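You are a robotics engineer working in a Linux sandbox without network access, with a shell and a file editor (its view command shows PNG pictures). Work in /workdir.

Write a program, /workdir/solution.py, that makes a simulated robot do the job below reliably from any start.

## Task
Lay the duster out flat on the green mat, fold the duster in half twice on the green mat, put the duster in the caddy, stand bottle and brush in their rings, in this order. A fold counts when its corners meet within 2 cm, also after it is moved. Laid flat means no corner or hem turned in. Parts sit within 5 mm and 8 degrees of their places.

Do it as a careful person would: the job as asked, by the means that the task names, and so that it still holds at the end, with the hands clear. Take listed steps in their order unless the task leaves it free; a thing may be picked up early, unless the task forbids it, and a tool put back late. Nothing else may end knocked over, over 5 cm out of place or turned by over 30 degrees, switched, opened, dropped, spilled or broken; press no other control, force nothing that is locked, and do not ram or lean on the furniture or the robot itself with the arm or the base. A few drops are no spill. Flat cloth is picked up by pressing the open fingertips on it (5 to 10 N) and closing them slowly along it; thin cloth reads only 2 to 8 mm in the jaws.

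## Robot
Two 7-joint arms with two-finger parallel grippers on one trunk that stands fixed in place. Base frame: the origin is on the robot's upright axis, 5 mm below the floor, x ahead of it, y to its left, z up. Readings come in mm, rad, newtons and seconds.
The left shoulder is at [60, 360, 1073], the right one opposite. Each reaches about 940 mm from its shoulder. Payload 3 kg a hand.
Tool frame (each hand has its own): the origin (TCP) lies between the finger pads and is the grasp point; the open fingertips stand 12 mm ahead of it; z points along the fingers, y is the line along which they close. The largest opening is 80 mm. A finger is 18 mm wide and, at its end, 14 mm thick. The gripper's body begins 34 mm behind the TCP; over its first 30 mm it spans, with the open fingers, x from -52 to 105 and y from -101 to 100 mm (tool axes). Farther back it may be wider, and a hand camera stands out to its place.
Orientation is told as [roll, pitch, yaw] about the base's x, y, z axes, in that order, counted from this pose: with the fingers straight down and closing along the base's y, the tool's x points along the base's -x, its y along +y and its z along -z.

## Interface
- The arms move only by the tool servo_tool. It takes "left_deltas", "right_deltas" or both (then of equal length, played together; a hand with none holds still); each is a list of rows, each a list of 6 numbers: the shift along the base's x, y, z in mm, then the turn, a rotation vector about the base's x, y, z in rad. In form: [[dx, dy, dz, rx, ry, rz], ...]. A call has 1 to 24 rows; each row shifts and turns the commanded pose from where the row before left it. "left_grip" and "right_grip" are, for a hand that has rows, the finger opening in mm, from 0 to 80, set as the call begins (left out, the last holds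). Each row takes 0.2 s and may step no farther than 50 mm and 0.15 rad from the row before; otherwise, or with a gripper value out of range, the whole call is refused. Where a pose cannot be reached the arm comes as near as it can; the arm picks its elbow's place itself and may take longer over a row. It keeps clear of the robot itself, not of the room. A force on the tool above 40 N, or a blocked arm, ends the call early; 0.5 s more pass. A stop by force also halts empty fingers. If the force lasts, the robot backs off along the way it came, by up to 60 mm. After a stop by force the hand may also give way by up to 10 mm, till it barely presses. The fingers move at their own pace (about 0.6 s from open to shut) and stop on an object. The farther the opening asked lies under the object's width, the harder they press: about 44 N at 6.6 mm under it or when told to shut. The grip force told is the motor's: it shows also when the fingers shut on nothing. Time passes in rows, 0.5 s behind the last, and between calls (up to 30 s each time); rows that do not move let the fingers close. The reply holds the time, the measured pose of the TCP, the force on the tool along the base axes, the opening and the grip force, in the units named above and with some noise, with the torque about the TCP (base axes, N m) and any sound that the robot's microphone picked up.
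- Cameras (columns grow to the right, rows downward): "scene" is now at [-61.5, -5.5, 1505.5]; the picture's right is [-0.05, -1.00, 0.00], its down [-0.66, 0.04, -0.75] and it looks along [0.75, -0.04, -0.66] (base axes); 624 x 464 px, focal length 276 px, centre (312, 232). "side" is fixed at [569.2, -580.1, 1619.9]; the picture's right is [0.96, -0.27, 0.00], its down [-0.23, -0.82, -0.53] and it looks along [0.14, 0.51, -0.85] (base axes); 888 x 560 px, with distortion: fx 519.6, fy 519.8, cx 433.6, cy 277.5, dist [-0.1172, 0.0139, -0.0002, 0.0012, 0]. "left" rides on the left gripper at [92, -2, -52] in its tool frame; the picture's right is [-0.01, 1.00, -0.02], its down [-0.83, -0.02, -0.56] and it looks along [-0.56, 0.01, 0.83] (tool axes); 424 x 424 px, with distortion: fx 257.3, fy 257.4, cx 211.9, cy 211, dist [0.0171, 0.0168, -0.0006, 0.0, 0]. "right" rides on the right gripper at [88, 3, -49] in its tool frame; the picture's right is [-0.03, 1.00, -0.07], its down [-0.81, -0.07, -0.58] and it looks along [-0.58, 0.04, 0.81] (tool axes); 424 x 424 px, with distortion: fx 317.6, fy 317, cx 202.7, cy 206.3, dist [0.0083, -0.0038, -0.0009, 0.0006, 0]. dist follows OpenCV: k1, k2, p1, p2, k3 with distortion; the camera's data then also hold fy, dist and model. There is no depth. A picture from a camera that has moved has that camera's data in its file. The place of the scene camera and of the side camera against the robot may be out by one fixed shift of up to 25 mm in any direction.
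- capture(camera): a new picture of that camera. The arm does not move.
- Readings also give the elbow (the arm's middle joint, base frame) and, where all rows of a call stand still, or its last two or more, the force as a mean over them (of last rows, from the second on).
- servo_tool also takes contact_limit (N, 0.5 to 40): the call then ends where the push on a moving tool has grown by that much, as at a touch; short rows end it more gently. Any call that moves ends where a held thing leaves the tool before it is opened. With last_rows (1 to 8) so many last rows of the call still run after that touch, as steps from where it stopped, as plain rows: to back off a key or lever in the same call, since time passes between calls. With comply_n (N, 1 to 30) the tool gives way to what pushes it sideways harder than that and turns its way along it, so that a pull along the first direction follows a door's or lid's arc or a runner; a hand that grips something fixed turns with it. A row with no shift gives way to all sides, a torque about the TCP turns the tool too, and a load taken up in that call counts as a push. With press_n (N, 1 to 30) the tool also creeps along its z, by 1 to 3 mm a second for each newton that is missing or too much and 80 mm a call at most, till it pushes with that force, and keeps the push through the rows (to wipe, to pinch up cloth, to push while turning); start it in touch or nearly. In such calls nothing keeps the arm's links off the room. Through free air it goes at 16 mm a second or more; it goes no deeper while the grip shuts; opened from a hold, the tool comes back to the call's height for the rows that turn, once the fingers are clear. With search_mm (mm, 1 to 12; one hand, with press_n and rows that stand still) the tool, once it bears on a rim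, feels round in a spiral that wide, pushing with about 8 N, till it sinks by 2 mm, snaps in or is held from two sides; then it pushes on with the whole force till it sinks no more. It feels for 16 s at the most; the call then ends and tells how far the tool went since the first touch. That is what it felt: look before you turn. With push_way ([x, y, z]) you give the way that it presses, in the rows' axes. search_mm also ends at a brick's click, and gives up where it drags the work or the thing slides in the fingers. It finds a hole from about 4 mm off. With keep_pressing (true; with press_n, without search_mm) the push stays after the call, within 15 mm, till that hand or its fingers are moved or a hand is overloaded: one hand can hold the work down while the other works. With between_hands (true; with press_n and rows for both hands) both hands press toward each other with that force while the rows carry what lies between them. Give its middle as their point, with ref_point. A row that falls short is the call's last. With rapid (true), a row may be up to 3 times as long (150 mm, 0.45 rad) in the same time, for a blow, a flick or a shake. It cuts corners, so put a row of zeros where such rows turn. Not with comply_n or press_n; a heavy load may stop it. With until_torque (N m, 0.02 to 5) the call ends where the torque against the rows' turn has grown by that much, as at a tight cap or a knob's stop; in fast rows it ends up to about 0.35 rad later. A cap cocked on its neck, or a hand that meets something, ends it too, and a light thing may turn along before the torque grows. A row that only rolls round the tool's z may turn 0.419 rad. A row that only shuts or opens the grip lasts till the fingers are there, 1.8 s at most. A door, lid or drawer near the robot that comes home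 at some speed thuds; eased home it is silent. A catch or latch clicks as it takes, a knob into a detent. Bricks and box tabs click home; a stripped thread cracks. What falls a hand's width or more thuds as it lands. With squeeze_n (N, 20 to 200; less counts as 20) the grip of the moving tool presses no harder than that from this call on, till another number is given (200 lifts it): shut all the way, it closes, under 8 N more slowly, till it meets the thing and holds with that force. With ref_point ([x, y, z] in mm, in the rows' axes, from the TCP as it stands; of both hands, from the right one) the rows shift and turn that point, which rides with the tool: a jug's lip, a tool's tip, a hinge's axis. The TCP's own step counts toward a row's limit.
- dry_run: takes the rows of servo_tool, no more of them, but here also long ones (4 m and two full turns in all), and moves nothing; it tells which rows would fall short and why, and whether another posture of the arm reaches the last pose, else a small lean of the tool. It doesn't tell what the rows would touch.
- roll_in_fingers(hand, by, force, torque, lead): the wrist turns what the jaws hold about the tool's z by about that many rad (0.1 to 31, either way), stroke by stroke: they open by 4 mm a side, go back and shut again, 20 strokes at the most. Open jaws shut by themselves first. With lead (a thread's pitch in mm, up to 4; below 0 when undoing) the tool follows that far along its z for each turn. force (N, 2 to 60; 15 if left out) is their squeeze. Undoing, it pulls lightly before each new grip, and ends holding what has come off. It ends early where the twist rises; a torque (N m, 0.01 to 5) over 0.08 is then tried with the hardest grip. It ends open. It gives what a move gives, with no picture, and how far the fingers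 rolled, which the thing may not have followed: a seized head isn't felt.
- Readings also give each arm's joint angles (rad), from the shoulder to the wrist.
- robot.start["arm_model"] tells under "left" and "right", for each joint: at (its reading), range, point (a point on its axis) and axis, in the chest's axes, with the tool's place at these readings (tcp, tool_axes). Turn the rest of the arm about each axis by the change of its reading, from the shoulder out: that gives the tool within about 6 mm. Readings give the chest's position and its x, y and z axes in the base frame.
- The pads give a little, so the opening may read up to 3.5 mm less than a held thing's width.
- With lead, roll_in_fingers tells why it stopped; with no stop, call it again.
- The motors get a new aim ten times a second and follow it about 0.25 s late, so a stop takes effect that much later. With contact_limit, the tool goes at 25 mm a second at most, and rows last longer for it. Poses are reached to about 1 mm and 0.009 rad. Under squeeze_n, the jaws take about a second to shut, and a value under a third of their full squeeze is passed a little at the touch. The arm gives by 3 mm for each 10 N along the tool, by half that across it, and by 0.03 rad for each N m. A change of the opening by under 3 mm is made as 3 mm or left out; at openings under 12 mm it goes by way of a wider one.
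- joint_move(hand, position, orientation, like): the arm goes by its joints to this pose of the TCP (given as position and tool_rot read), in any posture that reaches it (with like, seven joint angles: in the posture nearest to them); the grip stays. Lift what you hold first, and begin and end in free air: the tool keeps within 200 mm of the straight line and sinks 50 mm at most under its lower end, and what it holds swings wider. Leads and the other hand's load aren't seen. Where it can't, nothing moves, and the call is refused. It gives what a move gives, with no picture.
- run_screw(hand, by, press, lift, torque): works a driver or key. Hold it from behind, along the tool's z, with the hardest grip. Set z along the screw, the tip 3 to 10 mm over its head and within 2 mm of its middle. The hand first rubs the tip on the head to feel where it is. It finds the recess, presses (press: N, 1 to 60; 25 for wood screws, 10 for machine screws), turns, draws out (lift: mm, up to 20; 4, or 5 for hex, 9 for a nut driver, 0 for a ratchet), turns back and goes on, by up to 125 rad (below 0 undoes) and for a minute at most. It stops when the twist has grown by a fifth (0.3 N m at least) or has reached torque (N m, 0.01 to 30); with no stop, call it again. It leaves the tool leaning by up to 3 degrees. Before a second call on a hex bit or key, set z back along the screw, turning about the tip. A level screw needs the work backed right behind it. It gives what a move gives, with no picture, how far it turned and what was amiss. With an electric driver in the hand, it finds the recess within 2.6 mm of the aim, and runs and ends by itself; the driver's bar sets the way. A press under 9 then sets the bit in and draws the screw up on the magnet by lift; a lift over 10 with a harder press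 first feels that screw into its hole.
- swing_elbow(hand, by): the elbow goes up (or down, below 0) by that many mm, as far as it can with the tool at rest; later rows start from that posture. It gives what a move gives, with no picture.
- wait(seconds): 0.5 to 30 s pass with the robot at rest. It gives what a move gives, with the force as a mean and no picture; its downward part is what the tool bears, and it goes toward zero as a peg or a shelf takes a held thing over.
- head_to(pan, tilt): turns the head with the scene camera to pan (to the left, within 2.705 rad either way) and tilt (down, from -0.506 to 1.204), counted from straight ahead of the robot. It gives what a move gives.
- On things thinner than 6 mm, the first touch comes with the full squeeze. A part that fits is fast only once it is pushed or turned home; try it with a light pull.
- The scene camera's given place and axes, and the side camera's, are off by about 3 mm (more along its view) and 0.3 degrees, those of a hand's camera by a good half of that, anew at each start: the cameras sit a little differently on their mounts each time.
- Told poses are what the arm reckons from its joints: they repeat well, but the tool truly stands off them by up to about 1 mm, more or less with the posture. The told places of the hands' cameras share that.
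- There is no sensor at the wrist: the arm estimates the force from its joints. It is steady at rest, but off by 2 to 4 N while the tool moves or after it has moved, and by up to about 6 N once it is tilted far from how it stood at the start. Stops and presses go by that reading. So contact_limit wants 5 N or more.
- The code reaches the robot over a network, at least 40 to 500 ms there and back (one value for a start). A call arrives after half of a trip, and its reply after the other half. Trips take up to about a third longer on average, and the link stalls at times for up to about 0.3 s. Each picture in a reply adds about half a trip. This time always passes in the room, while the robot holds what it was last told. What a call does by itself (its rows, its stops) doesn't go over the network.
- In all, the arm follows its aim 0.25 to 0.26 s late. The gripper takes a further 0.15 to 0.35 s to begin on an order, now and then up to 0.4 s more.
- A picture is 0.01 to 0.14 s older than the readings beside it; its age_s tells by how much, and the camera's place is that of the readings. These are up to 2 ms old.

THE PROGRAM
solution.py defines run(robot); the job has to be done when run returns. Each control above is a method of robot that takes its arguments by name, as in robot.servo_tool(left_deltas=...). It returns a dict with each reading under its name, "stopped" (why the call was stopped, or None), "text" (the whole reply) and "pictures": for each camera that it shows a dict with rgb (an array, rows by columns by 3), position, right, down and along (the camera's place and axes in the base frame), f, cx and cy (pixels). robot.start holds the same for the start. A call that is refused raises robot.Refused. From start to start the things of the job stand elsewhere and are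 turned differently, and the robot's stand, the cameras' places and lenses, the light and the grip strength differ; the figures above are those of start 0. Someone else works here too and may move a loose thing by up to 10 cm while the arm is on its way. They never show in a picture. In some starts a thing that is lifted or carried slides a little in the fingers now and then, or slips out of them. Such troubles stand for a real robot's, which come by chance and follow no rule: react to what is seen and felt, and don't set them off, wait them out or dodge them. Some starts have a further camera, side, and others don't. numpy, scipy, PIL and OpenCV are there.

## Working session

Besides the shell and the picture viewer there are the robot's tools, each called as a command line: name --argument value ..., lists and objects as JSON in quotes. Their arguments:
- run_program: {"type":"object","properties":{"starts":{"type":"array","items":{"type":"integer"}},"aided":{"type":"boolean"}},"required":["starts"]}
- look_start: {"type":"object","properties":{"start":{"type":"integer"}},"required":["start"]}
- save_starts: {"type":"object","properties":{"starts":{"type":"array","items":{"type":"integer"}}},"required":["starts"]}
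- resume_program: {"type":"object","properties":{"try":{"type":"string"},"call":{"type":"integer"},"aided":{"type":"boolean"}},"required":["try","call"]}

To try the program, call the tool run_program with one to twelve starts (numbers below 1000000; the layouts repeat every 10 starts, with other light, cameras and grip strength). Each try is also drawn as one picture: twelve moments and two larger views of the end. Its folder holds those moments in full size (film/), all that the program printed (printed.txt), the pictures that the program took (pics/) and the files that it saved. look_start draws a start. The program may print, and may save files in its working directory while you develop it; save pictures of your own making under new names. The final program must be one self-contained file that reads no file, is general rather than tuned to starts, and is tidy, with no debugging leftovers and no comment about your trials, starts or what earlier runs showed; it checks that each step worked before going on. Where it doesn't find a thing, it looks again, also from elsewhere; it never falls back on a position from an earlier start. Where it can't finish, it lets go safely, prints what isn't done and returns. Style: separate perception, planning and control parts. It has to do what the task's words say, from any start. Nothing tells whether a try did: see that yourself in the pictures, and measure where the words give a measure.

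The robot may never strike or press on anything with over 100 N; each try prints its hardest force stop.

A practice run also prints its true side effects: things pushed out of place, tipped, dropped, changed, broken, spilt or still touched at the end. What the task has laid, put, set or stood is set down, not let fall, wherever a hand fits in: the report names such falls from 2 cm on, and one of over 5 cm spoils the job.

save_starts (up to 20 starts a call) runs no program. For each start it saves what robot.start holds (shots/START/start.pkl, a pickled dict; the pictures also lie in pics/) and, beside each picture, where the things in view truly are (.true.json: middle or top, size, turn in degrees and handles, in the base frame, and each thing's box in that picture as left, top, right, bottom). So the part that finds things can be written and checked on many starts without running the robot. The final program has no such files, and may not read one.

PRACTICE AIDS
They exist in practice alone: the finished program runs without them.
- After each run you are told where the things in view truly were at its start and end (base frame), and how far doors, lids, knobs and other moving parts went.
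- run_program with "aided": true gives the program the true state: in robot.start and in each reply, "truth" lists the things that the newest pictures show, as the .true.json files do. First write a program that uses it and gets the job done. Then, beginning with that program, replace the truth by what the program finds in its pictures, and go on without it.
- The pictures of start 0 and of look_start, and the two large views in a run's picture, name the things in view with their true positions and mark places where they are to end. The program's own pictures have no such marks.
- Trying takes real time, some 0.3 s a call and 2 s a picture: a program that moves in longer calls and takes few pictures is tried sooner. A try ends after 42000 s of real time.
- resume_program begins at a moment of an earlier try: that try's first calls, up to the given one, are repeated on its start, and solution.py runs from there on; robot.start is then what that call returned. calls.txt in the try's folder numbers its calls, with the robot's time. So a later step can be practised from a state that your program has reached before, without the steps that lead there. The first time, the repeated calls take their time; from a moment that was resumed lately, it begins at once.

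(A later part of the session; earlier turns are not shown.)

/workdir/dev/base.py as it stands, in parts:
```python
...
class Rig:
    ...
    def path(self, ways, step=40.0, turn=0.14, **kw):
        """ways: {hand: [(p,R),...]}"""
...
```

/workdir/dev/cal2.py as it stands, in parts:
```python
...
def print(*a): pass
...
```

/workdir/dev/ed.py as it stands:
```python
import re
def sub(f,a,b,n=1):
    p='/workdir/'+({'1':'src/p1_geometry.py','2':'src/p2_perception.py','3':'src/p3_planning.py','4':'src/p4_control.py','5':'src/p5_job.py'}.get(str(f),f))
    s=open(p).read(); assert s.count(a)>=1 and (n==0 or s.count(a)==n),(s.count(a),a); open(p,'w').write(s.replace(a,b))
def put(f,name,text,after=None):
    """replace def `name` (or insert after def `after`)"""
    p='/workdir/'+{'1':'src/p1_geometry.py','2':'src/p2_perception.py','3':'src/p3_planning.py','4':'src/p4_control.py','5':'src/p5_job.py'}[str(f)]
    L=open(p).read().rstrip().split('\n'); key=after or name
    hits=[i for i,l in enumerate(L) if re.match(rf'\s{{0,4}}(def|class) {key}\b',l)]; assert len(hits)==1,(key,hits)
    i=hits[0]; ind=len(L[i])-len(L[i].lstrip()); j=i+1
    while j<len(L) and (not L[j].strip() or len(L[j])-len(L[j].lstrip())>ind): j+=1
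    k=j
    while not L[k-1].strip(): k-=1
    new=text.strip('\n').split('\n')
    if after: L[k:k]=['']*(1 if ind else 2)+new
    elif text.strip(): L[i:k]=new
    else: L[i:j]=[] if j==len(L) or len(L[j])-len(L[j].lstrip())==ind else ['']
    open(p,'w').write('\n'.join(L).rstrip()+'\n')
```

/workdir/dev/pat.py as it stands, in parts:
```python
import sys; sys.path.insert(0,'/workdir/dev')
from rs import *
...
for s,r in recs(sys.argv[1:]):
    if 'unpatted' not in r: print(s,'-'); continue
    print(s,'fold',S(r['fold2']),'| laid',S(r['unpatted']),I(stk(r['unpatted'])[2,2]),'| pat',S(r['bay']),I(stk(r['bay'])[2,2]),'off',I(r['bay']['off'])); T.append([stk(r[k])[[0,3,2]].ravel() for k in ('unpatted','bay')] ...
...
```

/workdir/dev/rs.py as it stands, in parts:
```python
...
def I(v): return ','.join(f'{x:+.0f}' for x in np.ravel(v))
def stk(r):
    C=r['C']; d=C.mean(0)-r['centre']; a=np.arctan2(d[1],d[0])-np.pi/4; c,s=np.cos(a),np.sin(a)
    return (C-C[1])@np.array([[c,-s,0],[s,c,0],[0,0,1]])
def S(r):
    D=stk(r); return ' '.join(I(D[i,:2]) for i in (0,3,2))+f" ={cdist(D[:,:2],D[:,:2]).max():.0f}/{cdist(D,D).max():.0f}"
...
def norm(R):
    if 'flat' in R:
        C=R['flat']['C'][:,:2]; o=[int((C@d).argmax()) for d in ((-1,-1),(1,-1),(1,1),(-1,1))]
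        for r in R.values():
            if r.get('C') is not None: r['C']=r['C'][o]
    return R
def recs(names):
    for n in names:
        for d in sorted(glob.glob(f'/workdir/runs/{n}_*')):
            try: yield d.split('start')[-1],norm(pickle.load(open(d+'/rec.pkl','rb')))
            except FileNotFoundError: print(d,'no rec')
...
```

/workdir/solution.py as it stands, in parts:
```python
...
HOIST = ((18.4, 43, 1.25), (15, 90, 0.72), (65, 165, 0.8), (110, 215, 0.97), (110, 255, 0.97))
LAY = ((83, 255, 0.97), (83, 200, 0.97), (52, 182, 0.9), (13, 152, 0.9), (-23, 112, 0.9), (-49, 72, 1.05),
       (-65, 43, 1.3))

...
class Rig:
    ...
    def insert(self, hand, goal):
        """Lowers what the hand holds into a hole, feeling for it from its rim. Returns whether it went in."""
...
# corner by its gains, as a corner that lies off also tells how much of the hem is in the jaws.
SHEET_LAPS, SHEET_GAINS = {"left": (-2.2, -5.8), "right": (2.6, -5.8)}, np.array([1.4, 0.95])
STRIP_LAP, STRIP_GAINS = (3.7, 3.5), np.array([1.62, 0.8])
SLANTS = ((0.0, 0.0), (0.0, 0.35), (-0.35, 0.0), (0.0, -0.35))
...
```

run_program --starts '[270,271,272,273,274,275,276,277,278,279]' --aided true

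```text
start 270: the program ran to its end; ended at 410 s after 183 calls; force stops 0; side effects: none; picture: runs/095_start270/film.png
truly, at the start (base frame, mm): duster middle [757.0, -393.0, 763.0], its own corners [[747.0, -414.0, 747.0], [868.0, -434.0, 748.0], [732.0, -291.0, 749.0], [609.0, -460.0, 749.0]], 36% lying open; green mat top [772.0, -140.0, 745.0], turned -85.0 degrees; caddy top [666.0, 158.0, 749.0], turned -84.0 degrees; caddy middle [706.0, 162.0, 765.0], turned -84.0 degrees; shelf cleaner bottle middle [794.0, 369.0, 816.0], turned -98.0 degrees; round shelf brush middle [667.0, 312.0, 793.0], turned -75.0 degrees
truly, at the end (base frame, mm): duster middle [665.0, 151.0, 763.0], its own corners [[593.0, 71.0, 762.0], [606.0, 65.0, 752.0], [597.0, 76.0, 773.0], [591.0, 77.0, 768.0]], 25% lying open; green mat top [772.0, -140.0, 745.0], turned -85.0 degrees; caddy top [666.0, 158.0, 749.0], turned -84.0 degrees; caddy middle [706.0, 162.0, 765.0], turned -84.0 degrees; shelf cleaner bottle middle [794.0, 369.0, 816.0], turned -98.0 degrees; round shelf brush middle [667.0, 312.0, 793.0], turned -75.0 degrees

start 271: the program ran to its end; ended at 516 s after 216 calls; force stops 0; side effects: none; picture: runs/095_start271/film.png
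truly, at the start (base frame, mm): duster middle [824.0, -272.0, 763.0], its own corners [[815.0, -294.0, 745.0], [937.0, -311.0, 745.0], [765.0, -173.0, 747.0], [689.0, -323.0, 748.0]], 32% lying open; green mat top [754.0, 8.0, 742.0], turned -80.0 degrees; caddy top [721.0, 304.0, 746.0], turned -60.0 degrees; caddy middle [756.0, 324.0, 762.0], turned -60.0 degrees; shelf cleaner bottle middle [732.0, 487.0, 813.0], turned -61.0 degrees; round shelf brush middle [619.0, 444.0, 790.0], turned -88.0 degrees
truly, at the end (base frame, mm): duster middle [722.0, 297.0, 760.0], its own corners [[689.0, 194.0, 757.0], [698.0, 196.0, 749.0], [695.0, 200.0, 769.0], [688.0, 195.0, 765.0]], 26% lying open; green mat top [754.0, 8.0, 742.0], turned -80.0 degrees; caddy top [721.0, 304.0, 746.0], turned -60.0 degrees; caddy middle [756.0, 324.0, 762.0], turned -60.0 degrees; shelf cleaner bottle middle [732.0, 487.0, 813.0], turned -61.0 degrees; round shelf brush middle [619.0, 444.0, 790.0], turned -88.0 degrees; shelf light switch middle [741.0, -610.0, 1145.0], turned to 7.0 degrees (shut -7.0, open 7.0); ceiling light switch middle [768.0, -605.0, 1145.0], turned to 7.0 degrees (shut -7.0, open 7.0)
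truly, parts that move: shelf light switch turns from -7 (shut) to 7 (open) degrees: 7 at the start, 7 to 7 on the way, 7 at the end; ceiling light switch turns from -7 (shut) to 7 (open) degrees: 7 at the start, 7 to 7 on the way, 7 at the end

start 272: the program ran to its end; ended at 468 s after 210 calls; force stops 0; side effects: none; picture: runs/095_start272/film.png
truly, at the start (base frame, mm): duster middle [795.0, -375.0, 764.0], its own corners [[777.0, -391.0, 747.0], [872.0, -480.0, 748.0], [825.0, -267.0, 749.0], [646.0, -338.0, 750.0]], 34% lying open; green mat top [766.0, -156.0, 745.0], turned -94.0 degrees; caddy top [714.0, 167.0, 749.0], turned -95.0 degrees; caddy middle [754.0, 163.0, 765.0], turned -95.0 degrees; shelf cleaner bottle middle [860.0, 314.0, 816.0], turned -81.0 degrees; round shelf brush middle [728.0, 339.0, 793.0], turned -88.0 degrees
truly, at the end (base frame, mm): duster middle [713.0, 167.0, 762.0], its own corners [[625.0, 104.0, 759.0], [636.0, 103.0, 752.0], [638.0, 95.0, 770.0], [633.0, 95.0, 765.0]], 25% lying open; green mat top [766.0, -156.0, 745.0], turned -94.0 degrees; caddy top [714.0, 167.0, 749.0], turned -95.0 degrees; caddy middle [754.0, 163.0, 765.0], turned -95.0 degrees; shelf cleaner bottle middle [860.0, 314.0, 816.0], turned -81.0 degrees; round shelf brush middle [728.0, 339.0, 793.0], turned -88.0 degrees; shelf light switch middle [598.0, -751.0, 1148.0], turned to 7.0 degrees (shut -7.0, open 7.0); ceiling light switch middle [625.0, -753.0, 1148.0], turned to 7.0 degrees (shut -7.0, open 7.0)
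truly, parts that move: shelf light switch turns from -7 (shut) to 7 (open) degrees: 7 at the start, 7 to 7 on the way, 7 at the end; ceiling light switch turns from -7 (shut) to 7 (open) degrees: 7 at the start, 7 to 7 on the way, 7 at the end

start 273: the program ran to its end; ended at 503 s after 244 calls; force stops 0; side effects: none; picture: runs/095_start273/film.png
truly, at the start (base frame, mm): duster middle [597.0, -685.0, 766.0], its own corners [[579.0, -695.0, 751.0], [664.0, -781.0, 749.0], [639.0, -544.0, 752.0], [443.0, -654.0, 751.0]], 34% lying open; green mat top [666.0, -400.0, 747.0], turned -98.0 degrees; caddy top [678.0, -126.0, 751.0], turned -76.0 degrees; caddy middle [716.0, -116.0, 767.0], turned -76.0 degrees; shelf cleaner bottle middle [786.0, 93.0, 818.0], turned -71.0 degrees; round shelf brush middle [681.0, 102.0, 795.0], turned -79.0 degrees
truly, at the end (base frame, mm): duster middle [675.0, -124.0, 764.0], its own corners [[610.0, -206.0, 759.0], [625.0, -211.0, 753.0], [620.0, -217.0, 771.0], [619.0, -219.0, 765.0]], 25% lying open; green mat top [666.0, -400.0, 747.0], turned -98.0 degrees; caddy top [678.0, -126.0, 751.0], turned -76.0 degrees; caddy middle [716.0, -116.0, 767.0], turned -76.0 degrees; shelf cleaner bottle middle [786.0, 93.0, 818.0], turned -71.0 degrees; round shelf brush middle [681.0, 102.0, 795.0], turned -79.0 degrees

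start 274: the program ran to its end; ended at 450 s after 200 calls; force stops 0; side effects: none; picture: runs/095_start274/film.png
truly, at the start (base frame, mm): duster middle [688.0, -403.0, 756.0], its own corners [[671.0, -418.0, 742.0], [751.0, -511.0, 742.0], [724.0, -239.0, 744.0], [542.0, -360.0, 743.0]], 42% lying open; green mat top [748.0, -194.0, 739.0], turned -96.0 degrees; caddy top [718.0, 87.0, 743.0], turned -72.0 degrees; caddy middle [756.0, 99.0, 759.0], turned -72.0 degrees; shelf cleaner bottle middle [853.0, 301.0, 810.0], turned -112.0 degrees; round shelf brush middle [746.0, 310.0, 787.0], turned -135.0 degrees
truly, at the end (base frame, mm): duster middle [719.0, 82.0, 757.0], its own corners [[661.0, -7.0, 758.0], [674.0, -10.0, 746.0], [675.0, -13.0, 764.0], [659.0, -5.0, 765.0]], 26% lying open; green mat top [748.0, -194.0, 739.0], turned -96.0 degrees; caddy top [718.0, 87.0, 743.0], turned -72.0 degrees; caddy middle [756.0, 99.0, 759.0], turned -72.0 degrees; shelf cleaner bottle middle [853.0, 301.0, 810.0], turned -112.0 degrees; round shelf brush middle [746.0, 310.0, 787.0], turned -135.0 degrees; shelf light switch middle [558.0, -782.0, 1142.0], turned to 7.0 degrees (shut -7.0, open 7.0); ceiling light switch middle [585.0, -785.0, 1142.0], turned to 7.0 degrees (shut -7.0, open 7.0)
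truly, parts that move: shelf light switch turns from -7 (shut) to 7 (open) degrees: 7 at the start, 7 to 7 on the way, 7 at the end; ceiling light switch turns from -7 (shut) to 7 (open) degrees: 7 at the start, 7 to 7 on the way, 7 at the end

start 275: the program ran to its end; ended at 653 s after 274 calls; force stops 0; side effects: none; picture: runs/095_start275/film.png
truly, at the start (base frame, mm): duster middle [831.0, -393.0, 756.0], its own corners [[811.0, -406.0, 739.0], [896.0, -488.0, 739.0], [844.0, -273.0, 741.0], [685.0, -360.0, 741.0]], 33% lying open; green mat top [770.0, -208.0, 736.0], turned -89.0 degrees; caddy top [757.0, 81.0, 740.0], turned -79.0 degrees; caddy middle [796.0, 88.0, 756.0], turned -79.0 degrees; shelf cleaner bottle middle [813.0, 277.0, 807.0], turned -110.0 degrees; round shelf brush middle [689.0, 265.0, 784.0], turned -75.0 degrees
truly, at the end (base frame, mm): duster middle [755.0, 82.0, 753.0], its own corners [[686.0, 0.0, 749.0], [697.0, -4.0, 743.0], [698.0, -2.0, 762.0], [696.0, -4.0, 757.0]], 24% lying open; green mat top [770.0, -208.0, 736.0], turned -89.0 degrees; caddy top [757.0, 81.0, 740.0], turned -79.0 degrees; caddy middle [796.0, 88.0, 756.0], turned -79.0 degrees; shelf cleaner bottle middle [813.0, 277.0, 807.0], turned -110.0 degrees; round shelf brush middle [689.0, 265.0, 784.0], turned -75.0 degrees
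truly, parts that move: ceiling light switch turns from -7 (shut) to 7 (open) degrees: 7 at the start, 7 to 7 on the way, 7 at the end

start 276: the program ran to its end; ended at 470 s after 212 calls; force stops 0; side effects: none; picture: runs/095_start276/film.png
truly, at the start (base frame, mm): duster middle [766.0, -407.0, 751.0], its own corners [[746.0, -419.0, 734.0], [843.0, -494.0, 734.0], [769.0, -278.0, 735.0], [605.0, -402.0, 736.0]], 34% lying open; green mat top [775.0, -153.0, 731.0], turned -90.0 degrees; caddy top [710.0, 172.0, 735.0], turned -90.0 degrees; caddy middle [750.0, 172.0, 751.0], turned -90.0 degrees; shelf cleaner bottle middle [845.0, 347.0, 802.0], turned -115.0 degrees; round shelf brush middle [703.0, 339.0, 779.0], turned -67.0 degrees
truly, at the end (base frame, mm): duster middle [711.0, 170.0, 747.0], its own corners [[632.0, 96.0, 743.0], [643.0, 101.0, 738.0], [639.0, 97.0, 755.0], [630.0, 96.0, 751.0]], 25% lying open; green mat top [775.0, -153.0, 731.0], turned -90.0 degrees; caddy top [710.0, 172.0, 735.0], turned -90.0 degrees; caddy middle [750.0, 172.0, 751.0], turned -90.0 degrees; shelf cleaner bottle middle [845.0, 347.0, 802.0], turned -115.0 degrees; round shelf brush middle [703.0, 339.0, 779.0], turned -67.0 degrees
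truly, parts that move: shelf light switch turns from -7 (shut) to 7 (open) degrees: 7 at the start, 7 to 7 on the way, 7 at the end

start 277: the program ran to its end; ended at 416 s after 193 calls; force stops 0; side effects: none; picture: runs/095_start277/film.png
truly, at the start (base frame, mm): duster middle [817.0, -388.0, 759.0], its own corners [[807.0, -412.0, 742.0], [927.0, -447.0, 742.0], [790.0, -278.0, 744.0], [664.0, -430.0, 744.0]], 35% lying open; green mat top [762.0, -110.0, 740.0], turned -84.0 degrees; caddy top [655.0, 175.0, 743.0], turned -81.0 degrees; caddy middle [694.0, 181.0, 759.0], turned -81.0 degrees; shelf cleaner bottle middle [783.0, 353.0, 810.0], turned -99.0 degrees; round shelf brush middle [633.0, 378.0, 787.0], turned -112.0 degrees
truly, at the end (base frame, mm): duster middle [651.0, 173.0, 757.0], its own corners [[579.0, 93.0, 754.0], [590.0, 92.0, 746.0], [594.0, 88.0, 765.0], [588.0, 87.0, 761.0]], 25% lying open; green mat top [762.0, -110.0, 740.0], turned -84.0 degrees; caddy top [655.0, 175.0, 743.0], turned -81.0 degrees; caddy middle [694.0, 181.0, 759.0], turned -81.0 degrees; shelf cleaner bottle middle [783.0, 353.0, 810.0], turned -99.0 degrees; round shelf brush middle [633.0, 378.0, 787.0], turned -112.0 degrees

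start 278: the program ran to its end; ended at 445 s after 209 calls; force stops 0; side effects: none; picture: runs/095_start278/film.png
truly, at the start (base frame, mm): duster middle [813.0, -329.0, 762.0], its own corners [[803.0, -354.0, 745.0], [920.0, -368.0, 745.0], [783.0, -219.0, 746.0], [662.0, -387.0, 747.0]], 35% lying open; green mat top [752.0, -72.0, 742.0], turned -85.0 degrees; caddy top [723.0, 235.0, 746.0], turned -83.0 degrees; caddy middle [763.0, 240.0, 762.0], turned -83.0 degrees; shelf cleaner bottle middle [771.0, 434.0, 813.0], turned -61.0 degrees; round shelf brush middle [642.0, 387.0, 790.0], turned -78.0 degrees; shelf light switch middle [682.0, -686.0, 1145.0], turned to 7.0 degrees (shut -7.0, open 7.0); ceiling light switch middle [709.0, -684.0, 1145.0], turned to 7.0 degrees (shut -7.0, open 7.0)
truly, at the end (base frame, mm): duster middle [726.0, 232.0, 759.0], its own corners [[654.0, 148.0, 755.0], [666.0, 151.0, 749.0], [664.0, 152.0, 768.0], [658.0, 151.0, 763.0]], 24% lying open; green mat top [752.0, -72.0, 742.0], turned -85.0 degrees; caddy top [723.0, 235.0, 746.0], turned -83.0 degrees; caddy middle [763.0, 240.0, 762.0], turned -83.0 degrees; shelf cleaner bottle middle [771.0, 434.0, 813.0], turned -61.0 degrees; round shelf brush middle [642.0, 387.0, 790.0], turned -78.0 degrees; shelf light switch middle [682.0, -686.0, 1145.0], turned to 7.0 degrees (shut -7.0, open 7.0); ceiling light switch middle [709.0, -684.0, 1145.0], turned to 7.0 degrees (shut -7.0, open 7.0)
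truly, parts that move: shelf light switch turns from -7 (shut) to 7 (open) degrees: 7 at the start, 7 to 7 on the way, 7 at the end; ceiling light switch turns from -7 (shut) to 7 (open) degrees: 7 at the start, 7 to 7 on the way, 7 at the end

start 279: the program ran to its end; ended at 401 s after 183 calls; force stops 0; side effects: none; picture: runs/095_start279/film.png
truly, at the start (base frame, mm): duster middle [689.0, -484.0, 767.0], its own corners [[679.0, -502.0, 752.0], [801.0, -534.0, 752.0], [644.0, -389.0, 752.0], [542.0, -527.0, 754.0]], 34% lying open; green mat top [719.0, -251.0, 749.0], turned -100.0 degrees; caddy top [740.0, 66.0, 753.0], turned -107.0 degrees; caddy middle [778.0, 54.0, 769.0], turned -107.0 degrees; shelf cleaner bottle middle [866.0, 224.0, 820.0], turned -104.0 degrees; round shelf brush middle [769.0, 231.0, 797.0], turned -86.0 degrees
truly, at the end (base frame, mm): duster middle [735.0, 63.0, 767.0], its own corners [[637.0, 25.0, 765.0], [640.0, 19.0, 756.0], [648.0, 17.0, 775.0], [640.0, 18.0, 771.0]], 25% lying open; green mat top [719.0, -251.0, 749.0], turned -100.0 degrees; caddy top [740.0, 66.0, 753.0], turned -107.0 degrees; caddy middle [778.0, 54.0, 769.0], turned -107.0 degrees; shelf cleaner bottle middle [866.0, 224.0, 820.0], turned -104.0 degrees; round shelf brush middle [769.0, 231.0, 797.0], turned -86.0 degrees; shelf light switch middle [492.0, -825.0, 1152.0], turned to 7.0 degrees (shut -7.0, open 7.0)
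truly, parts that move: shelf light switch turns from -7 (shut) to 7 (open) degrees: 7 at the start, 7 to 7 on the way, 7 at the end; ceiling light switch turns from -7 (shut) to 7 (open) degrees: 7 at the start, 7 to 7 on the way, 7 at the end
```

```bash
cd /workdir && python dev/dec.py 095 | cut -c1-230; grep -E "SETBACK|FAILURE|PLOUGH|Error|STOP" runs/095_*/log.txt | cut -c1-200; grep -h "] table" runs/095_*/log.txt | sed 's/.*TRUE//' | tr '\n' ' '
```

```text
270 r z28 d1.9 s-0.2 held +10,+28 err +7 miss +5,+15 drag +7,-1 t-x +20 gap +4,-5,+21
270 l z27 d1.5 s-0.0 held +17,+24 err +7 miss -5,+4 drag +0,+0 t-x +30 gap +3,-6,+11
271 r z28 d1.9 s-0.2 held +12,+28 err +4 miss +3,+2 drag +3,+0 t-x +23 gap +7,-6,+16
271 l z28 d1.9 s+0.0 held +6,+26 err +5 miss +6,-4 drag +1,+0 t-x +20 gap +3,-9,+10
272 r z28 d1.9 s-0.2 held +9,+28 err +5 miss -5,+3 drag +2,+2 t-x +21 gap +1,-5,+17
272 l z27 d1.5 s+0.0 held +12,+21 err +7 miss +1,-7 drag +1,+0 t-x +30 gap +5,-9,+11
273 r z28 d1.9 s+0.2 held +15,+29 err +3 miss -8,-8 drag +2,+1 t-x +21 gap -3,-11,+14
273 l z36 d1.3 s-0.2 held +9,+22 err +5 miss -3,-9 drag +0,-1 t-x +36 gap -0,-13,+9
274 r z28 d1.9 s-0.2 held +2,+29 err +8 miss +0,+18 drag +6,-0 t-x +13 gap -4,-4,+25
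274 l z27 d1.5 s+0.0 held +14,+21 err +4 miss -6,+6 drag +0,+0 t-x +30 gap -3,-9,+8
275 r z29 d1.9 s+0.4 held +2,+29 err +4 miss +3,-3 drag +3,+0 t-x +14 gap -3,-10,+11
275 l z37 d1.3 s-0.0 held +9,+19 err +3 miss +2,-7 drag +0,-1 t-x +39 gap +4,-11,+10
276 r z28 d1.9 s-0.2 held +12,+26 err +6 miss +1,+8 drag +2,+0 t-x +25 gap +9,-10,+9
276 l z29 d1.5 s-0.0 held +7,+25 err +9 miss +8,-3 drag +4,+0 t-x +29 gap +4,-6,+11
277 r z29 d1.9 s-0.2 held +9,+30 err +5 miss +0,+10 drag +5,+3 t-x +21 gap +0,-9,+17
277 l z28 d1.7 s+0.0 held +12,+20 err +6 miss +2,-2 drag +2,+0 t-x +26 gap +4,-10,+9
278 r z28 d1.9 s-0.2 held +12,+30 err +5 miss +3,+2 drag +4,+0 t-x +23 gap +7,-11,+6
278 l z28 d1.7 s+0.0 held +9,+25 err +5 miss +6,-7 drag +1,+1 t-x +26 gap +4,-3,+10
279 r z29 d1.9 s-0.2 held +6,+26 err +8 miss +3,+8 drag +6,+3 t-x +20 gap +0,-2,+16
279 l z37 d1.3 s-0.0 held +9,+25 err +9 miss +4,-2 drag -1,+3 t-x +35 gap +4,-7,+6
mean +10,+26,+6,+1,+1,+2,+1,+25,+2,-8,+12
sd [3.8 3.3 1.7 4.4 7.6 2.3 1.3 6.7 3.6 2.9 4.8]
270 z43 d1.9 s-0.2 held +23,+54 err +0,+1 miss -13,+6 drag +1,+1 t-x +33,+63 | +6,+4 +8,+2 +6,-1 =9/21
271 z43 d1.7 s-0.2 held +24,+51 err +1,-3 miss -10,+6 drag +2,+1 t-x +36,+64 | +7,+7 +8,+3 +5,+1 =9/21
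272 z40 d1.9 s-0.2 held +16,+54 err -1,+4 miss +2,-8 drag +1,+1 t-x +20,+61 | +7,+3 +3,+7 +3,+3 =8/19
273 z42 d1.9 s-0.2 held +17,+56 err -3,+5 miss -7,+0 drag +3,+0 t-x +32,+64 | +11,-3 +6,+6 +9,+7 =11/22
274 z40 d1.9 s-0.2 held +21,+59 err +0,+5 miss -6,-6 drag +4,+3 t-x +31,+64 | +6,-2 +10,+1 -0,+8 =13/21
275 z42 d1.9 s-0.2 held +16,+53 err -4,+6 miss -11,-0 drag +0,+0 t-x +28,+57 | +8,-2 +2,+2 +5,-2 =8/19
276 z42 d1.9 s-0.2 held +13,+53 err +0,-3 miss -1,-19 drag -0,+0 t-x +25,+60 | +9,+8 +15,+7 +8,+4 =16/21
277 z43 d1.9 s-0.2 held +21,+48 err -2,+2 miss -8,+2 drag +1,+1 t-x +25,+62 | +10,+2 +6,+4 +3,+1 =10/20
278 z42 d1.9 s-0.2 held +15,+51 err +0,-2 miss -3,-9 drag +0,+0 t-x +25,+58 | +9,+7 +10,+2 +7,-1 =12/19
279 z41 d1.9 s-0.2 held +20,+52 err -0,+2 miss -4,+6 drag +0,+0 t-x +21,+63 | +4,+3 +2,+5 +0,+3 =6/20
mean +19,+53,-1,+2,-6,-2,+1,+1,+27,+62,+8,+3,+7,+4,+5,+2
sd [3.6 2.9 1.4 3.1 4.5 7.9 1.3 0.9 4.9 2.4 2.  3.9 3.8 2.1 2.9 3.2]
270 edge +0,+3,-0,+4,-1,+6 stow +6,-14,+6,-19,+4,-17 | bay +13,-7 +14,-13 +8,-12 =19/25 off -2,-7 -0.03
271 edge +1,+1,-0,+3,-3,+6 stow +1,-10,+2,-10,-2,-12 | bay +9,-3 +9,-4 +1,-5 =10/21 off -3,-7 -0.02
272 edge +2,+1,+1,+2,-3,+5 stow +2,-4,-2,-1,-2,-1 | bay +11,-0 +2,+8 -3,+8 =16/20 off -1,-0 +0.02
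273 edge +1,+1,-0,+2,-1,+3 stow +2,-6,+2,-2,-2,-5 | bay +14,-8 +8,+6 +6,+5 =16/20 off -2,+3 +0.01
274 edge +2,+3,+3,+5,+0,+6 stow +3,-8,+0,-14,-0,-10 | bay +12,-6 +13,-9 -0,+3 =18/25 off -1,-5 -0.02
275 edge +3,+1,+1,+4,-2,+6 stow -0,-4,-2,-6,-4,-6 | bay +10,-6 +1,-0 -1,-2 =12/19 off -2,+1 -0.02
276 edge +0,-0,-2,+3,-3,+6 stow +2,-3,+0,-5,-1,-7 | bay +11,+5 +13,+5 +4,+4 =14/19 off +1,-2 -0.00
277 edge +1,+1,-1,+3,-4,+5 stow -0,-5,-2,-3,-3,-1 | bay +11,-2 +3,+5 -3,+4 =16/20 off -4,-1 -0.01
278 edge +1,+0,+1,+3,-3,+6 stow +2,-6,-3,-6,-2,-6 | bay +12,+2 +8,-1 +2,-1 =12/19 off +3,-3 -0.01
279 edge +3,+2,+2,+5,-0,+6 stow -2,-10,-4,-10,-9,-10 | bay +5,-5 -0,+1 -8,-1 =14/21 off -4,-4 -0.05
mean +3,-6,+0,-4,-4,-2,+11,-3,+7,-0,+1,+0
sd [1.7 2.7 2.7 4.9 3.1 4.5 2.3 4.  5.1 6.5 4.6 5.4]
 [-1.2 -0.6  0.4]  [ 0.1 -0.1 -0.4]  [-0.2 -1.5 -0.4]  [-0.3 -1.2  0.6]  [ 0.3 -0.   0.5]  [ 0.9 -1.4 -1.5]  [0.3 0.2 0.2]  [ 0.8 -1.1  1.5]  [ 0.  -0.5 -0. ]  [-0.2  0.8  0.7] 
```

```bash
cd /workdir && cat dev/pat.py; grep -l unpatted runs/*/solution.py | sed 's/_start.*//' | sort | uniq -c; cat > tmp/z.py <<'EOF'
import sys; sys.path.insert(0,'/workdir/dev')
from rs import *
T=[]
for s,r in recs(sys.argv[1:]):
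    if 'bay' not in r: continue
    K=[k for k in ('flat','fold1','edge2','fold2','edge4','unpatted','bay') if k in r]
    print(s,*[k+' '+I(r[k]['C'][[1,0,3,2],2]).replace('+','') for k in K],S(r['bay']).split('=')[1])
EOF
python tmp/z.py 095 093
```

```text
import sys; sys.path.insert(0,'/workdir/dev')
from rs import *
T=[]
for s,r in recs(sys.argv[1:]):
    if 'unpatted' not in r: print(s,'-'); continue
    print(s,'fold',S(r['fold2']),'| laid',S(r['unpatted']),I(stk(r['unpatted'])[2,2]),'| pat',S(r['bay']),I(stk(r['bay'])[2,2]),'off',I(r['bay']['off'])); T.append([stk(r[k])[[0,3,2]].ravel() for k in ('unpatted','bay')])
print(np.mean(T,0)); print(np.std(T,0))
     10 runs/062
270 flat 3,3,5,8 fold1 3,24,19,8 edge2 3,24,10,-17 fold2 3,11,17,23 edge4 -7,7,13,19 bay 7,17,23,28 19/25
271 flat 3,3,6,7 fold1 3,19,16,6 edge2 3,19,9,-20 fold2 3,10,17,23 edge4 -6,6,13,18 bay 7,15,23,27 10/21
272 flat 3,3,5,8 fold1 3,20,16,5 edge2 3,19,11,-18 fold2 3,10,16,22 edge4 -4,6,13,19 bay 7,14,20,25 16/20
273 flat 4,4,5,8 fold1 4,18,17,8 edge2 4,19,13,-21 fold2 3,10,16,22 edge4 -3,6,12,17 bay 7,13,19,25 16/20
274 flat 3,3,5,7 fold1 3,28,15,7 edge2 3,29,11,-19 fold2 3,13,21,21 edge4 -8,9,17,18 bay 7,19,26,25 18/25
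275 flat 1,1,3,4 fold1 1,12,14,4 edge2 1,12,8,-24 fold2 1,9,14,19 edge4 -6,4,11,16 bay 5,11,19,24 12/19
276 flat 3,3,5,6 fold1 3,12,16,5 edge2 3,12,11,-1 fold2 3,8,16,20 edge4 -3,3,10,17 bay 7,12,20,24 14/19
277 flat 4,4,6,9 fold1 4,21,16,7 edge2 4,20,11,-16 fold2 4,13,19,24 edge4 -4,7,14,19 bay 8,16,23,27 16/20
278 flat 3,3,5,5 fold1 3,9,15,5 edge2 3,9,8,-7 fold2 3,9,16,21 edge4 -5,-0,10,18 bay 7,13,21,26 12/19
279 flat 4,4,6,14 fold1 4,20,18,12 edge2 4,19,9,-23 fold2 4,12,18,24 edge4 -8,6,12,18 bay 8,17,23,27 14/21
260 flat 2,2,3,4 fold1 2,10,15,4 edge2 2,10,10,-9 fold2 2,7,14,18 edge4 -4,2,8,12 bay 6,11,17,21 13/18
261 flat 2,2,5,5 fold1 2,16,15,6 edge2 2,15,11,-7 fold2 2,8,15,21 edge4 -5,4,12,17 bay 6,13,20,25 13/20
262 flat 3,3,5,8 fold1 3,23,16,8 edge2 3,23,3,-21 fold2 3,9,17,18 edge4 -7,6,13,15 bay 7,15,22,21 22/24
263 flat 3,3,4,6 fold1 3,14,15,7 edge2 3,14,8,-25 fold2 3,10,16,19 edge4 -7,4,12,14 bay 7,13,20,24 20/23
264 flat 3,3,5,5 fold1 3,16,15,5 edge2 3,16,11,-18 fold2 3,10,16,21 edge4 -8,5,11,15 bay 7,14,21,25 16/22
265 flat 2,2,4,5 fold1 2,12,13,6 edge2 2,12,2,-24 fold2 2,8,15,23 edge4 -6,5,11,20 bay 6,12,20,23 15/19
266 flat 4,2,2,4 fold1 2,12,12,6 edge2 2,12,6,-6 fold2 2,8,10,22 edge4 2,6,8,22 bay 6,10,14,30 16/24
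267 flat 3,3,5,7 fold1 3,15,16,7 edge2 3,14,10,-18 fold2 3,9,16,21 edge4 -0,7,15,19 bay 7,13,21,24 11/19
268 flat 3,3,5,6 fold1 3,17,15,5 edge2 3,17,11,-18 fold2 3,11,18,23 edge4 -2,8,16,21 bay 7,15,21,26 12/21
269 flat 3,3,5,6 fold1 3,12,14,9 edge2 3,12,4,-25 fold2 3,8,15,19 edge4 -4,3,11,15 bay 7,13,20,24 9/18
```

```bash
cd /workdir && cat > tmp/opt3.py <<'EOF'
import sys; sys.path.insert(0,'/workdir/dev')
from rs import *
from scipy.optimize import minimize
# parameters: sheet lap y, right lap x, left lap x, strip lap x, strip lap y
E=np.array([[-1,0,.5,0,-.5,0],[0,1,0,0,0,0],[0,0,0,.6,0,-.4],[0,0,1,0,1,0],[0,0,0,1,0,1]],float)
v=lambda q:stk(q)[[0,3,2],:2].ravel()
def laps(f):
    g={'np':np}; [exec(l,g) for l in open(f) if l.startswith(('SHEET_LAPS','STRIP_LAP'))]; L=g['SHEET_LAPS']; return np.array([L['left'][1],L['right'][0],L['left'][0],*g['STRIP_LAP']])
now=laps('/workdir/src/p5_job.py'); A=[];H=[]
for run in sys.argv[1:]:
    l=laps(glob.glob(f'/workdir/runs/{run}_*')[0]+'/solution.py')-(np.array([0,-.8,1,1.6,0]) if run<'094' else 0)
    for s,r in recs([run]):
        if 'bay' in r: A.append(np.r_[v(r['fold2']),v(r['bay'])]+np.tile((now-l)@E,2)); H.append(stk(r['bay'])[2,2])
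A=np.array(A); H=np.array(H); print(len(A),now); print(A.mean(0)); print(A.std(0))
rng=np.random.default_rng(0); N=30000; k=rng.integers(len(A),size=N)
Z=A.mean(0)+.75*(A[k]-A.mean(0))+rng.multivariate_normal(np.zeros(12),np.cov(A.T),N)*.66
def gaps(l):
    X=(Z+np.tile(l@E,2)).reshape(-1,2,3,2); X=np.concatenate([X,np.zeros((len(X),2,1,2))],2)
    return np.linalg.norm(X[:,:,:,None]-X[:,:,None],axis=-1).max((2,3)),np.hypot(np.linalg.norm(X[:,1,2],axis=-1),H[k])
def cost(l):
    g,d=gaps(l); s=lambda x:1/(1+np.exp(-(x-20)*2)); return 100*(.6*s(g[:,0]).mean()+s(g[:,1]).mean()+.1*s(d).mean())
r=minimize(cost,np.zeros(5))
for l in (r.x,np.zeros(5)): g,d=gaps(np.array(l)); print(np.round(now+l,1),((g>20).mean(0)*100),(d>20).mean())
EOF
python tmp/opt3.py 093 095; python tmp/opt3.py 095;  python tmp/opt3.py 093 095 095
```

```text
20 [-5.8  2.6 -2.2  3.7  3.5]
[ 6.8  3.1  9.   3.4  5.3  2.7  9.  -1.6  7.4  0.3 -0.4  0.9]
[2.5 4.1 4.6 3.8 3.9 3.3 2.9 4.2 5.2 6.2 5.4 4.9]
[-6.6  6.   1.2  3.2  3. ] [2.4 3.7] 0.36393333333333333
[-5.8  2.6 -2.2  3.7  3.5] [2.3 6.9] 0.37143333333333334
10 [-5.8  2.6 -2.2  3.7  3.5]
[ 7.7  2.7  7.   4.   4.6  2.3 10.7 -3.   7.1 -0.1  0.5  0.4]
[2.  3.9 3.8 2.1 2.9 3.2 2.3 4.  5.1 6.5 4.6 5.4]
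[-5.4  7.6  1.2  2.8  4.3] [0.8 2.8] 0.4324
[-5.8  2.6 -2.2  3.7  3.5] [0.2 6.9] 0.4252
30 [-5.8  2.6 -2.2  3.7  3.5]
[ 7.1  2.9  8.4  3.6  5.   2.6  9.6 -2.1  7.3  0.2 -0.1  0.7]
[2.4 4.1 4.5 3.3 3.6 3.3 2.8 4.2 5.2 6.3 5.2 5.1]
[-6.2  6.6  1.3  3.2  3.5] [1.8 3.1] 0.37433333333333335
[-5.8  2.6 -2.2  3.7  3.5] [1.3 6.6] 0.3793
```

```bash
cd /workdir && cat > tmp/h.py <<'EOF'
import sys; sys.path.insert(0,'/workdir/dev')
from rs import *
for s,r in recs(sys.argv[1:]):
    if 'bay' not in r: continue
    h=r['release4']['hands'][0]; o=[]
    for k in ('scoop4','release4'):
        p,A=r[k]['pose'][h]; D=((p-r[k]['C'])@A)[[1,0,3,2]]; o.append(I(D[:,2])+' x'+I(D[0,0]*np.sign(A[1,0])))
    e=r['edge4']; print(s,h[0],'over',I(e['edge']-e['C'][[1,0,3,2],0]),'z',I(e['C'][1,2]),'held',*o,'shift',I((stk(r['bay'])-stk(r['fold2']))[[0,3,2],:2]))
EOF
python tmp/h.py 093 095
```

```text
260 l over +20,+24,+31,+28 z -4 held +7,+16,+29,+32 x-4 +7,+15,+26,+31 x-3 shift +2,-1,-0,+0,-5,+2
261 l over +18,+29,+31,+29 z -5 held +6,+20,+25,+28 x-5 +5,+20,+26,+29 x-6 shift +1,-3,-5,-3,-9,-3
262 l over +19,+24,+28,+27 z -7 held +8,+18,+26,+31 x+1 +8,+17,+23,+31 x+1 shift +4,-7,-1,-10,-4,-4
263 r over +21,+29,+26,+29 z -7 held +11,+18,+20,+28 x-9 +11,+18,+20,+28 x-8 shift +1,-5,-6,+2,-12,-1
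264 l over +21,+29,+31,+29 z -8 held +11,+17,+22,+24 x-7 +10,+17,+21,+23 x-7 shift -0,-6,-6,-4,-13,-4
265 l over +19,+19,+26,+24 z -6 held +6,+15,+23,+21 x+1 +6,+14,+23,+21 x+1 shift +2,+1,-1,+0,-9,-3
266 l over +16,+28,+35,+28 z +2 held +3,+20,+31,+27 x+3 +3,+18,+31,+26 x+5 shift +4,-6,-4,-3,-4,-4
267 l over +18,+30,+28,+23 z -0 held +7,+25,+28,+31 x-5 +7,+26,+29,+31 x-4 shift +3,-3,-1,+3,-4,+4
268 l over +21,+33,+32,+27 z -2 held +12,+29,+30,+31 x+5 +12,+27,+29,+31 x+6 shift +3,-6,-2,-5,-1,-2
269 l over +16,+27,+28,+32 z -4 held +4,+19,+24,+32 x+2 +4,+18,+24,+31 x+3 shift -5,-1,-7,-2,-11,-2
270 l over +23,+33,+33,+30 z -7 held +16,+28,+31,+31 x+1 +16,+27,+30,+31 x+1 shift +6,-11,+6,-15,+2,-11
271 l over +23,+34,+33,+30 z -6 held +15,+26,+30,+31 x-2 +14,+26,+30,+29 x-3 shift +2,-9,+1,-7,-5,-6
272 l over +18,+27,+28,+23 z -4 held +7,+21,+26,+27 x-3 +7,+19,+24,+30 x-3 shift +4,-3,-1,+1,-5,+5
273 r over +19,+25,+29,+32 z -3 held +8,+14,+26,+32 x-4 +7,+13,+24,+32 x-2 shift +3,-5,+2,+0,-3,-2
274 l over +19,+25,+31,+29 z -8 held +11,+22,+31,+32 x-0 +10,+21,+30,+31 x+1 shift +5,-4,+3,-9,+0,-5
275 l over +17,+24,+23,+22 z -6 held +6,+15,+20,+26 x-2 +6,+16,+20,+26 x+0 shift +2,-4,-1,-2,-6,+0
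276 l over +16,+28,+32,+27 z -3 held +3,+22,+30,+31 x+3 +3,+22,+30,+31 x+2 shift +2,-3,-2,-1,-4,-0
277 l over +23,+32,+31,+26 z -4 held +14,+25,+30,+31 x-3 +14,+25,+29,+31 x-3 shift +0,-4,-3,+0,-7,+4
278 l over +19,+32,+31,+25 z -5 held +8,+25,+25,+24 x+3 +8,+23,+24,+26 x+3 shift +3,-6,-2,-3,-5,+0
279 l over +21,+29,+31,+28 z -8 held +15,+24,+31,+31 x-7 +14,+23,+31,+31 x-8 shift +1,-7,-2,-4,-9,-4
```

```bash
cd /workdir && cat > tmp/e.py <<'EOF'
import sys; sys.path.insert(0,'/workdir/dev')
from ed import *
sub(5,'''{"left": (-2.2, -5.8), "right": (2.6, -5.8)}''','''{"left": (0.8, -6.2), "right": (5.8, -6.2)}''')
sub(5,"(3.7, 3.5), np.array([1.62, 0.8])","(3.2, 3.3), np.array([1.6, 0.8])")
sub(3,'''LAY = ((83, 255, 0.97), (83, 200, 0.97), (52, 182, 0.9), (13, 152, 0.9), (-23, 112, 0.9), (-49, 72, 1.05),
       (-65, 43, 1.3))''','''LAY = ((85, 255, 0.97), (85, 200, 0.97), (54, 182, 0.9), (15, 152, 0.9), (-21, 112, 0.9), (-47, 72, 1.05),
       (-63, 43, 1.3))''')
EOF
python tmp/e.py && python dev/build.py final && awk 'length>120' solution.py; grep -n -E "log\(|#D|tell\(|rec\(|hook_|peek|truth" solution.py; python -m pyflakes solution.py 2>&1 | head; cat dev/ev.py; grep -n "def survey" -A 62 solution.py
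```

```text
1954 lines
199:    red, green, blue = np.log((rgb + 4) / white).transpose(2, 0, 1)
483:        change = np.log((cv2.blur(yellowness, (3, 3)) + 1j * cv2.blur(redness, (3, 3)) + 1e-6) / tint) - 0.08
python3.13: No module named pyflakes
import numpy as np
from scipy.spatial.distance import cdist
def ev(s,mid,C,top,cad,yaw,b,r):
    C=np.array(C,float).reshape(4,3); a=np.radians(yaw+90); R=np.array([[np.cos(a),-np.sin(a)],[np.sin(a),np.cos(a)]])
    o=[np.linalg.norm(np.array(p[:2])-cad[:2]-R@(103,k*50)) for p,k in ((b,1),(r,-1))]
    print(s,'gap level %.1f  3D %.1f'%(cdist(C[:,:2],C[:,:2]).max(),cdist(C,C).max()),'3D pairs 01,23,03,12',[round(float(np.linalg.norm(C[i]-C[j]))) for i,j in ((0,1),(2,3),(0,3),(1,2))],'duster off %.1f'%np.linalg.norm(np.subtract(mid,top)),'bottle %.1f brush %.1f'%tuple(o),'z',b[2]-cad[2],r[2]-cad[2])
1470:    def survey(self):
1471-        """Finds the mat, which gives the work frame and the cameras' trims, the table's edge and the caddy."""
1472-        rig = self.rig
1473-        self.settle(BASE_FRAME, 0.0)
1474-        near = self.scan("mat", "green", (750, 0), (400, 900), 0.0, 30000)
1475-        views = [self.view("right", near - (20, 0), 290, (0.0, slant)) for slant in next(self.survey_slants)]
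1476-        rig.whites["right"] = views[0].white
1477-        self.settle_on_mat(views, near, mat_height(views, near))
1478-        half = self.settle_on_mat(views, np.zeros(2), self.feel_mat())
1479-        frame, rig.trims = calibrate([("right", self.redrawn(view, rig.frame)) for view in views] + self.grid_views(),
1480-                                     rig.frame)
1481-        edges = [find_table_edge(self.redrawn(view, frame), half) for view in views]
1482-        edges = [edge for edge in edges if edge is not None]
1483-        if not edges or np.ptp(edges) > 14:
1484-            raise Setback("the table's edge was not found")
1485-        self.settle(frame, np.mean(edges))
1486-        self.table = Table(np.mean(edges), half)
1487-        self.locate_caddy()
1488-
1489-    def redrawn(self, view, frame):
1490-        return View(view.picture, frame, view.white, self.rig.trims.get("right", NO_TRIM))
1491-
1492-    def settle_on_mat(self, views, near, height):
1493-        """Moves the work frame to the middle of the mat, and returns the mat's half sizes."""
1494-        found = find_mat([self.redrawn(view, self.rig.frame) for view in views], near, height)
1495-        if found is None:
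1496-            raise Setback("the mat was not found")
1497-        mat, half = found
1498-        self.settle(self.rig.frame.moved(at(mat.centre, height), mat.yaw), -half[0] - 30)
1499-        return half
1500-
1501-    def grid_views(self):
1502-        """(hand, view) pairs of the mat, with each hand rolled to and fro and slanted to its side."""
1503-        views = []
1504-        for hand, (half, slant, roll) in product(HANDS[::-1], ((270, 0.0, -1.5), (200, 0.0, 1.5), (270, 1.0, 0.0))):
1505-            with suppress(Setback):
1506-                views.append((hand, self.view(hand, (-40, 30), half, (0.0, SIDE[hand] * slant), roll=roll)))
1507-                self.rig.whites.setdefault(hand, views[-1][1].white)
1508-        return views
1509-
1510-    def feel_mat(self):
1511-        """The mat's height, by a touch that is firm and long enough to tell from the noise of the force."""
1512-        plan = self.planner.choose("right", self.planner.strokes("right", [np.array([-110, 20])], [0], [(0, 0)]))
1513-        self.approach(plan, grip=36)
1514-        self.rig.press_down({"right": raised(plan.poses[1], -30)}, 62, 10)
1515-        self.rig.pause(["right"], 16, press_n=10, push_way=DOWN)
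1516-        height = self.rig.pose("right").point[2] - FINGERTIP
1517-        self.rig.rise(["right"], 90)
1518-        return height
1519-
1520-    def settle(self, frame, edge):
1521-        self.rig.use_frame(frame)
1522-        self.planner = Planner(self.rig.arms(), edge)
1523-
1524-    def locate_caddy(self):
1525-        near = self.scan("caddy", "yellow", (0, 300), (210, 500), 20.0, 20000)
1526-        for slant in SLANTS:
1527-            view = self.view("left", near, 230, slant)
1528-            self.rig.whites["left"] = view.white
1529-            caddy = find_caddy(view, near, self.caddy)
1530-            if caddy:
1531-                self.caddy = caddy
1532-                return self.planner.note_caddy(caddy)
```

```bash
cd /workdir && cp solution.py tmp/final_096.py && rm -rf tmp/src_096 && cp -r src tmp/src_096
```

```text
(no output)
```

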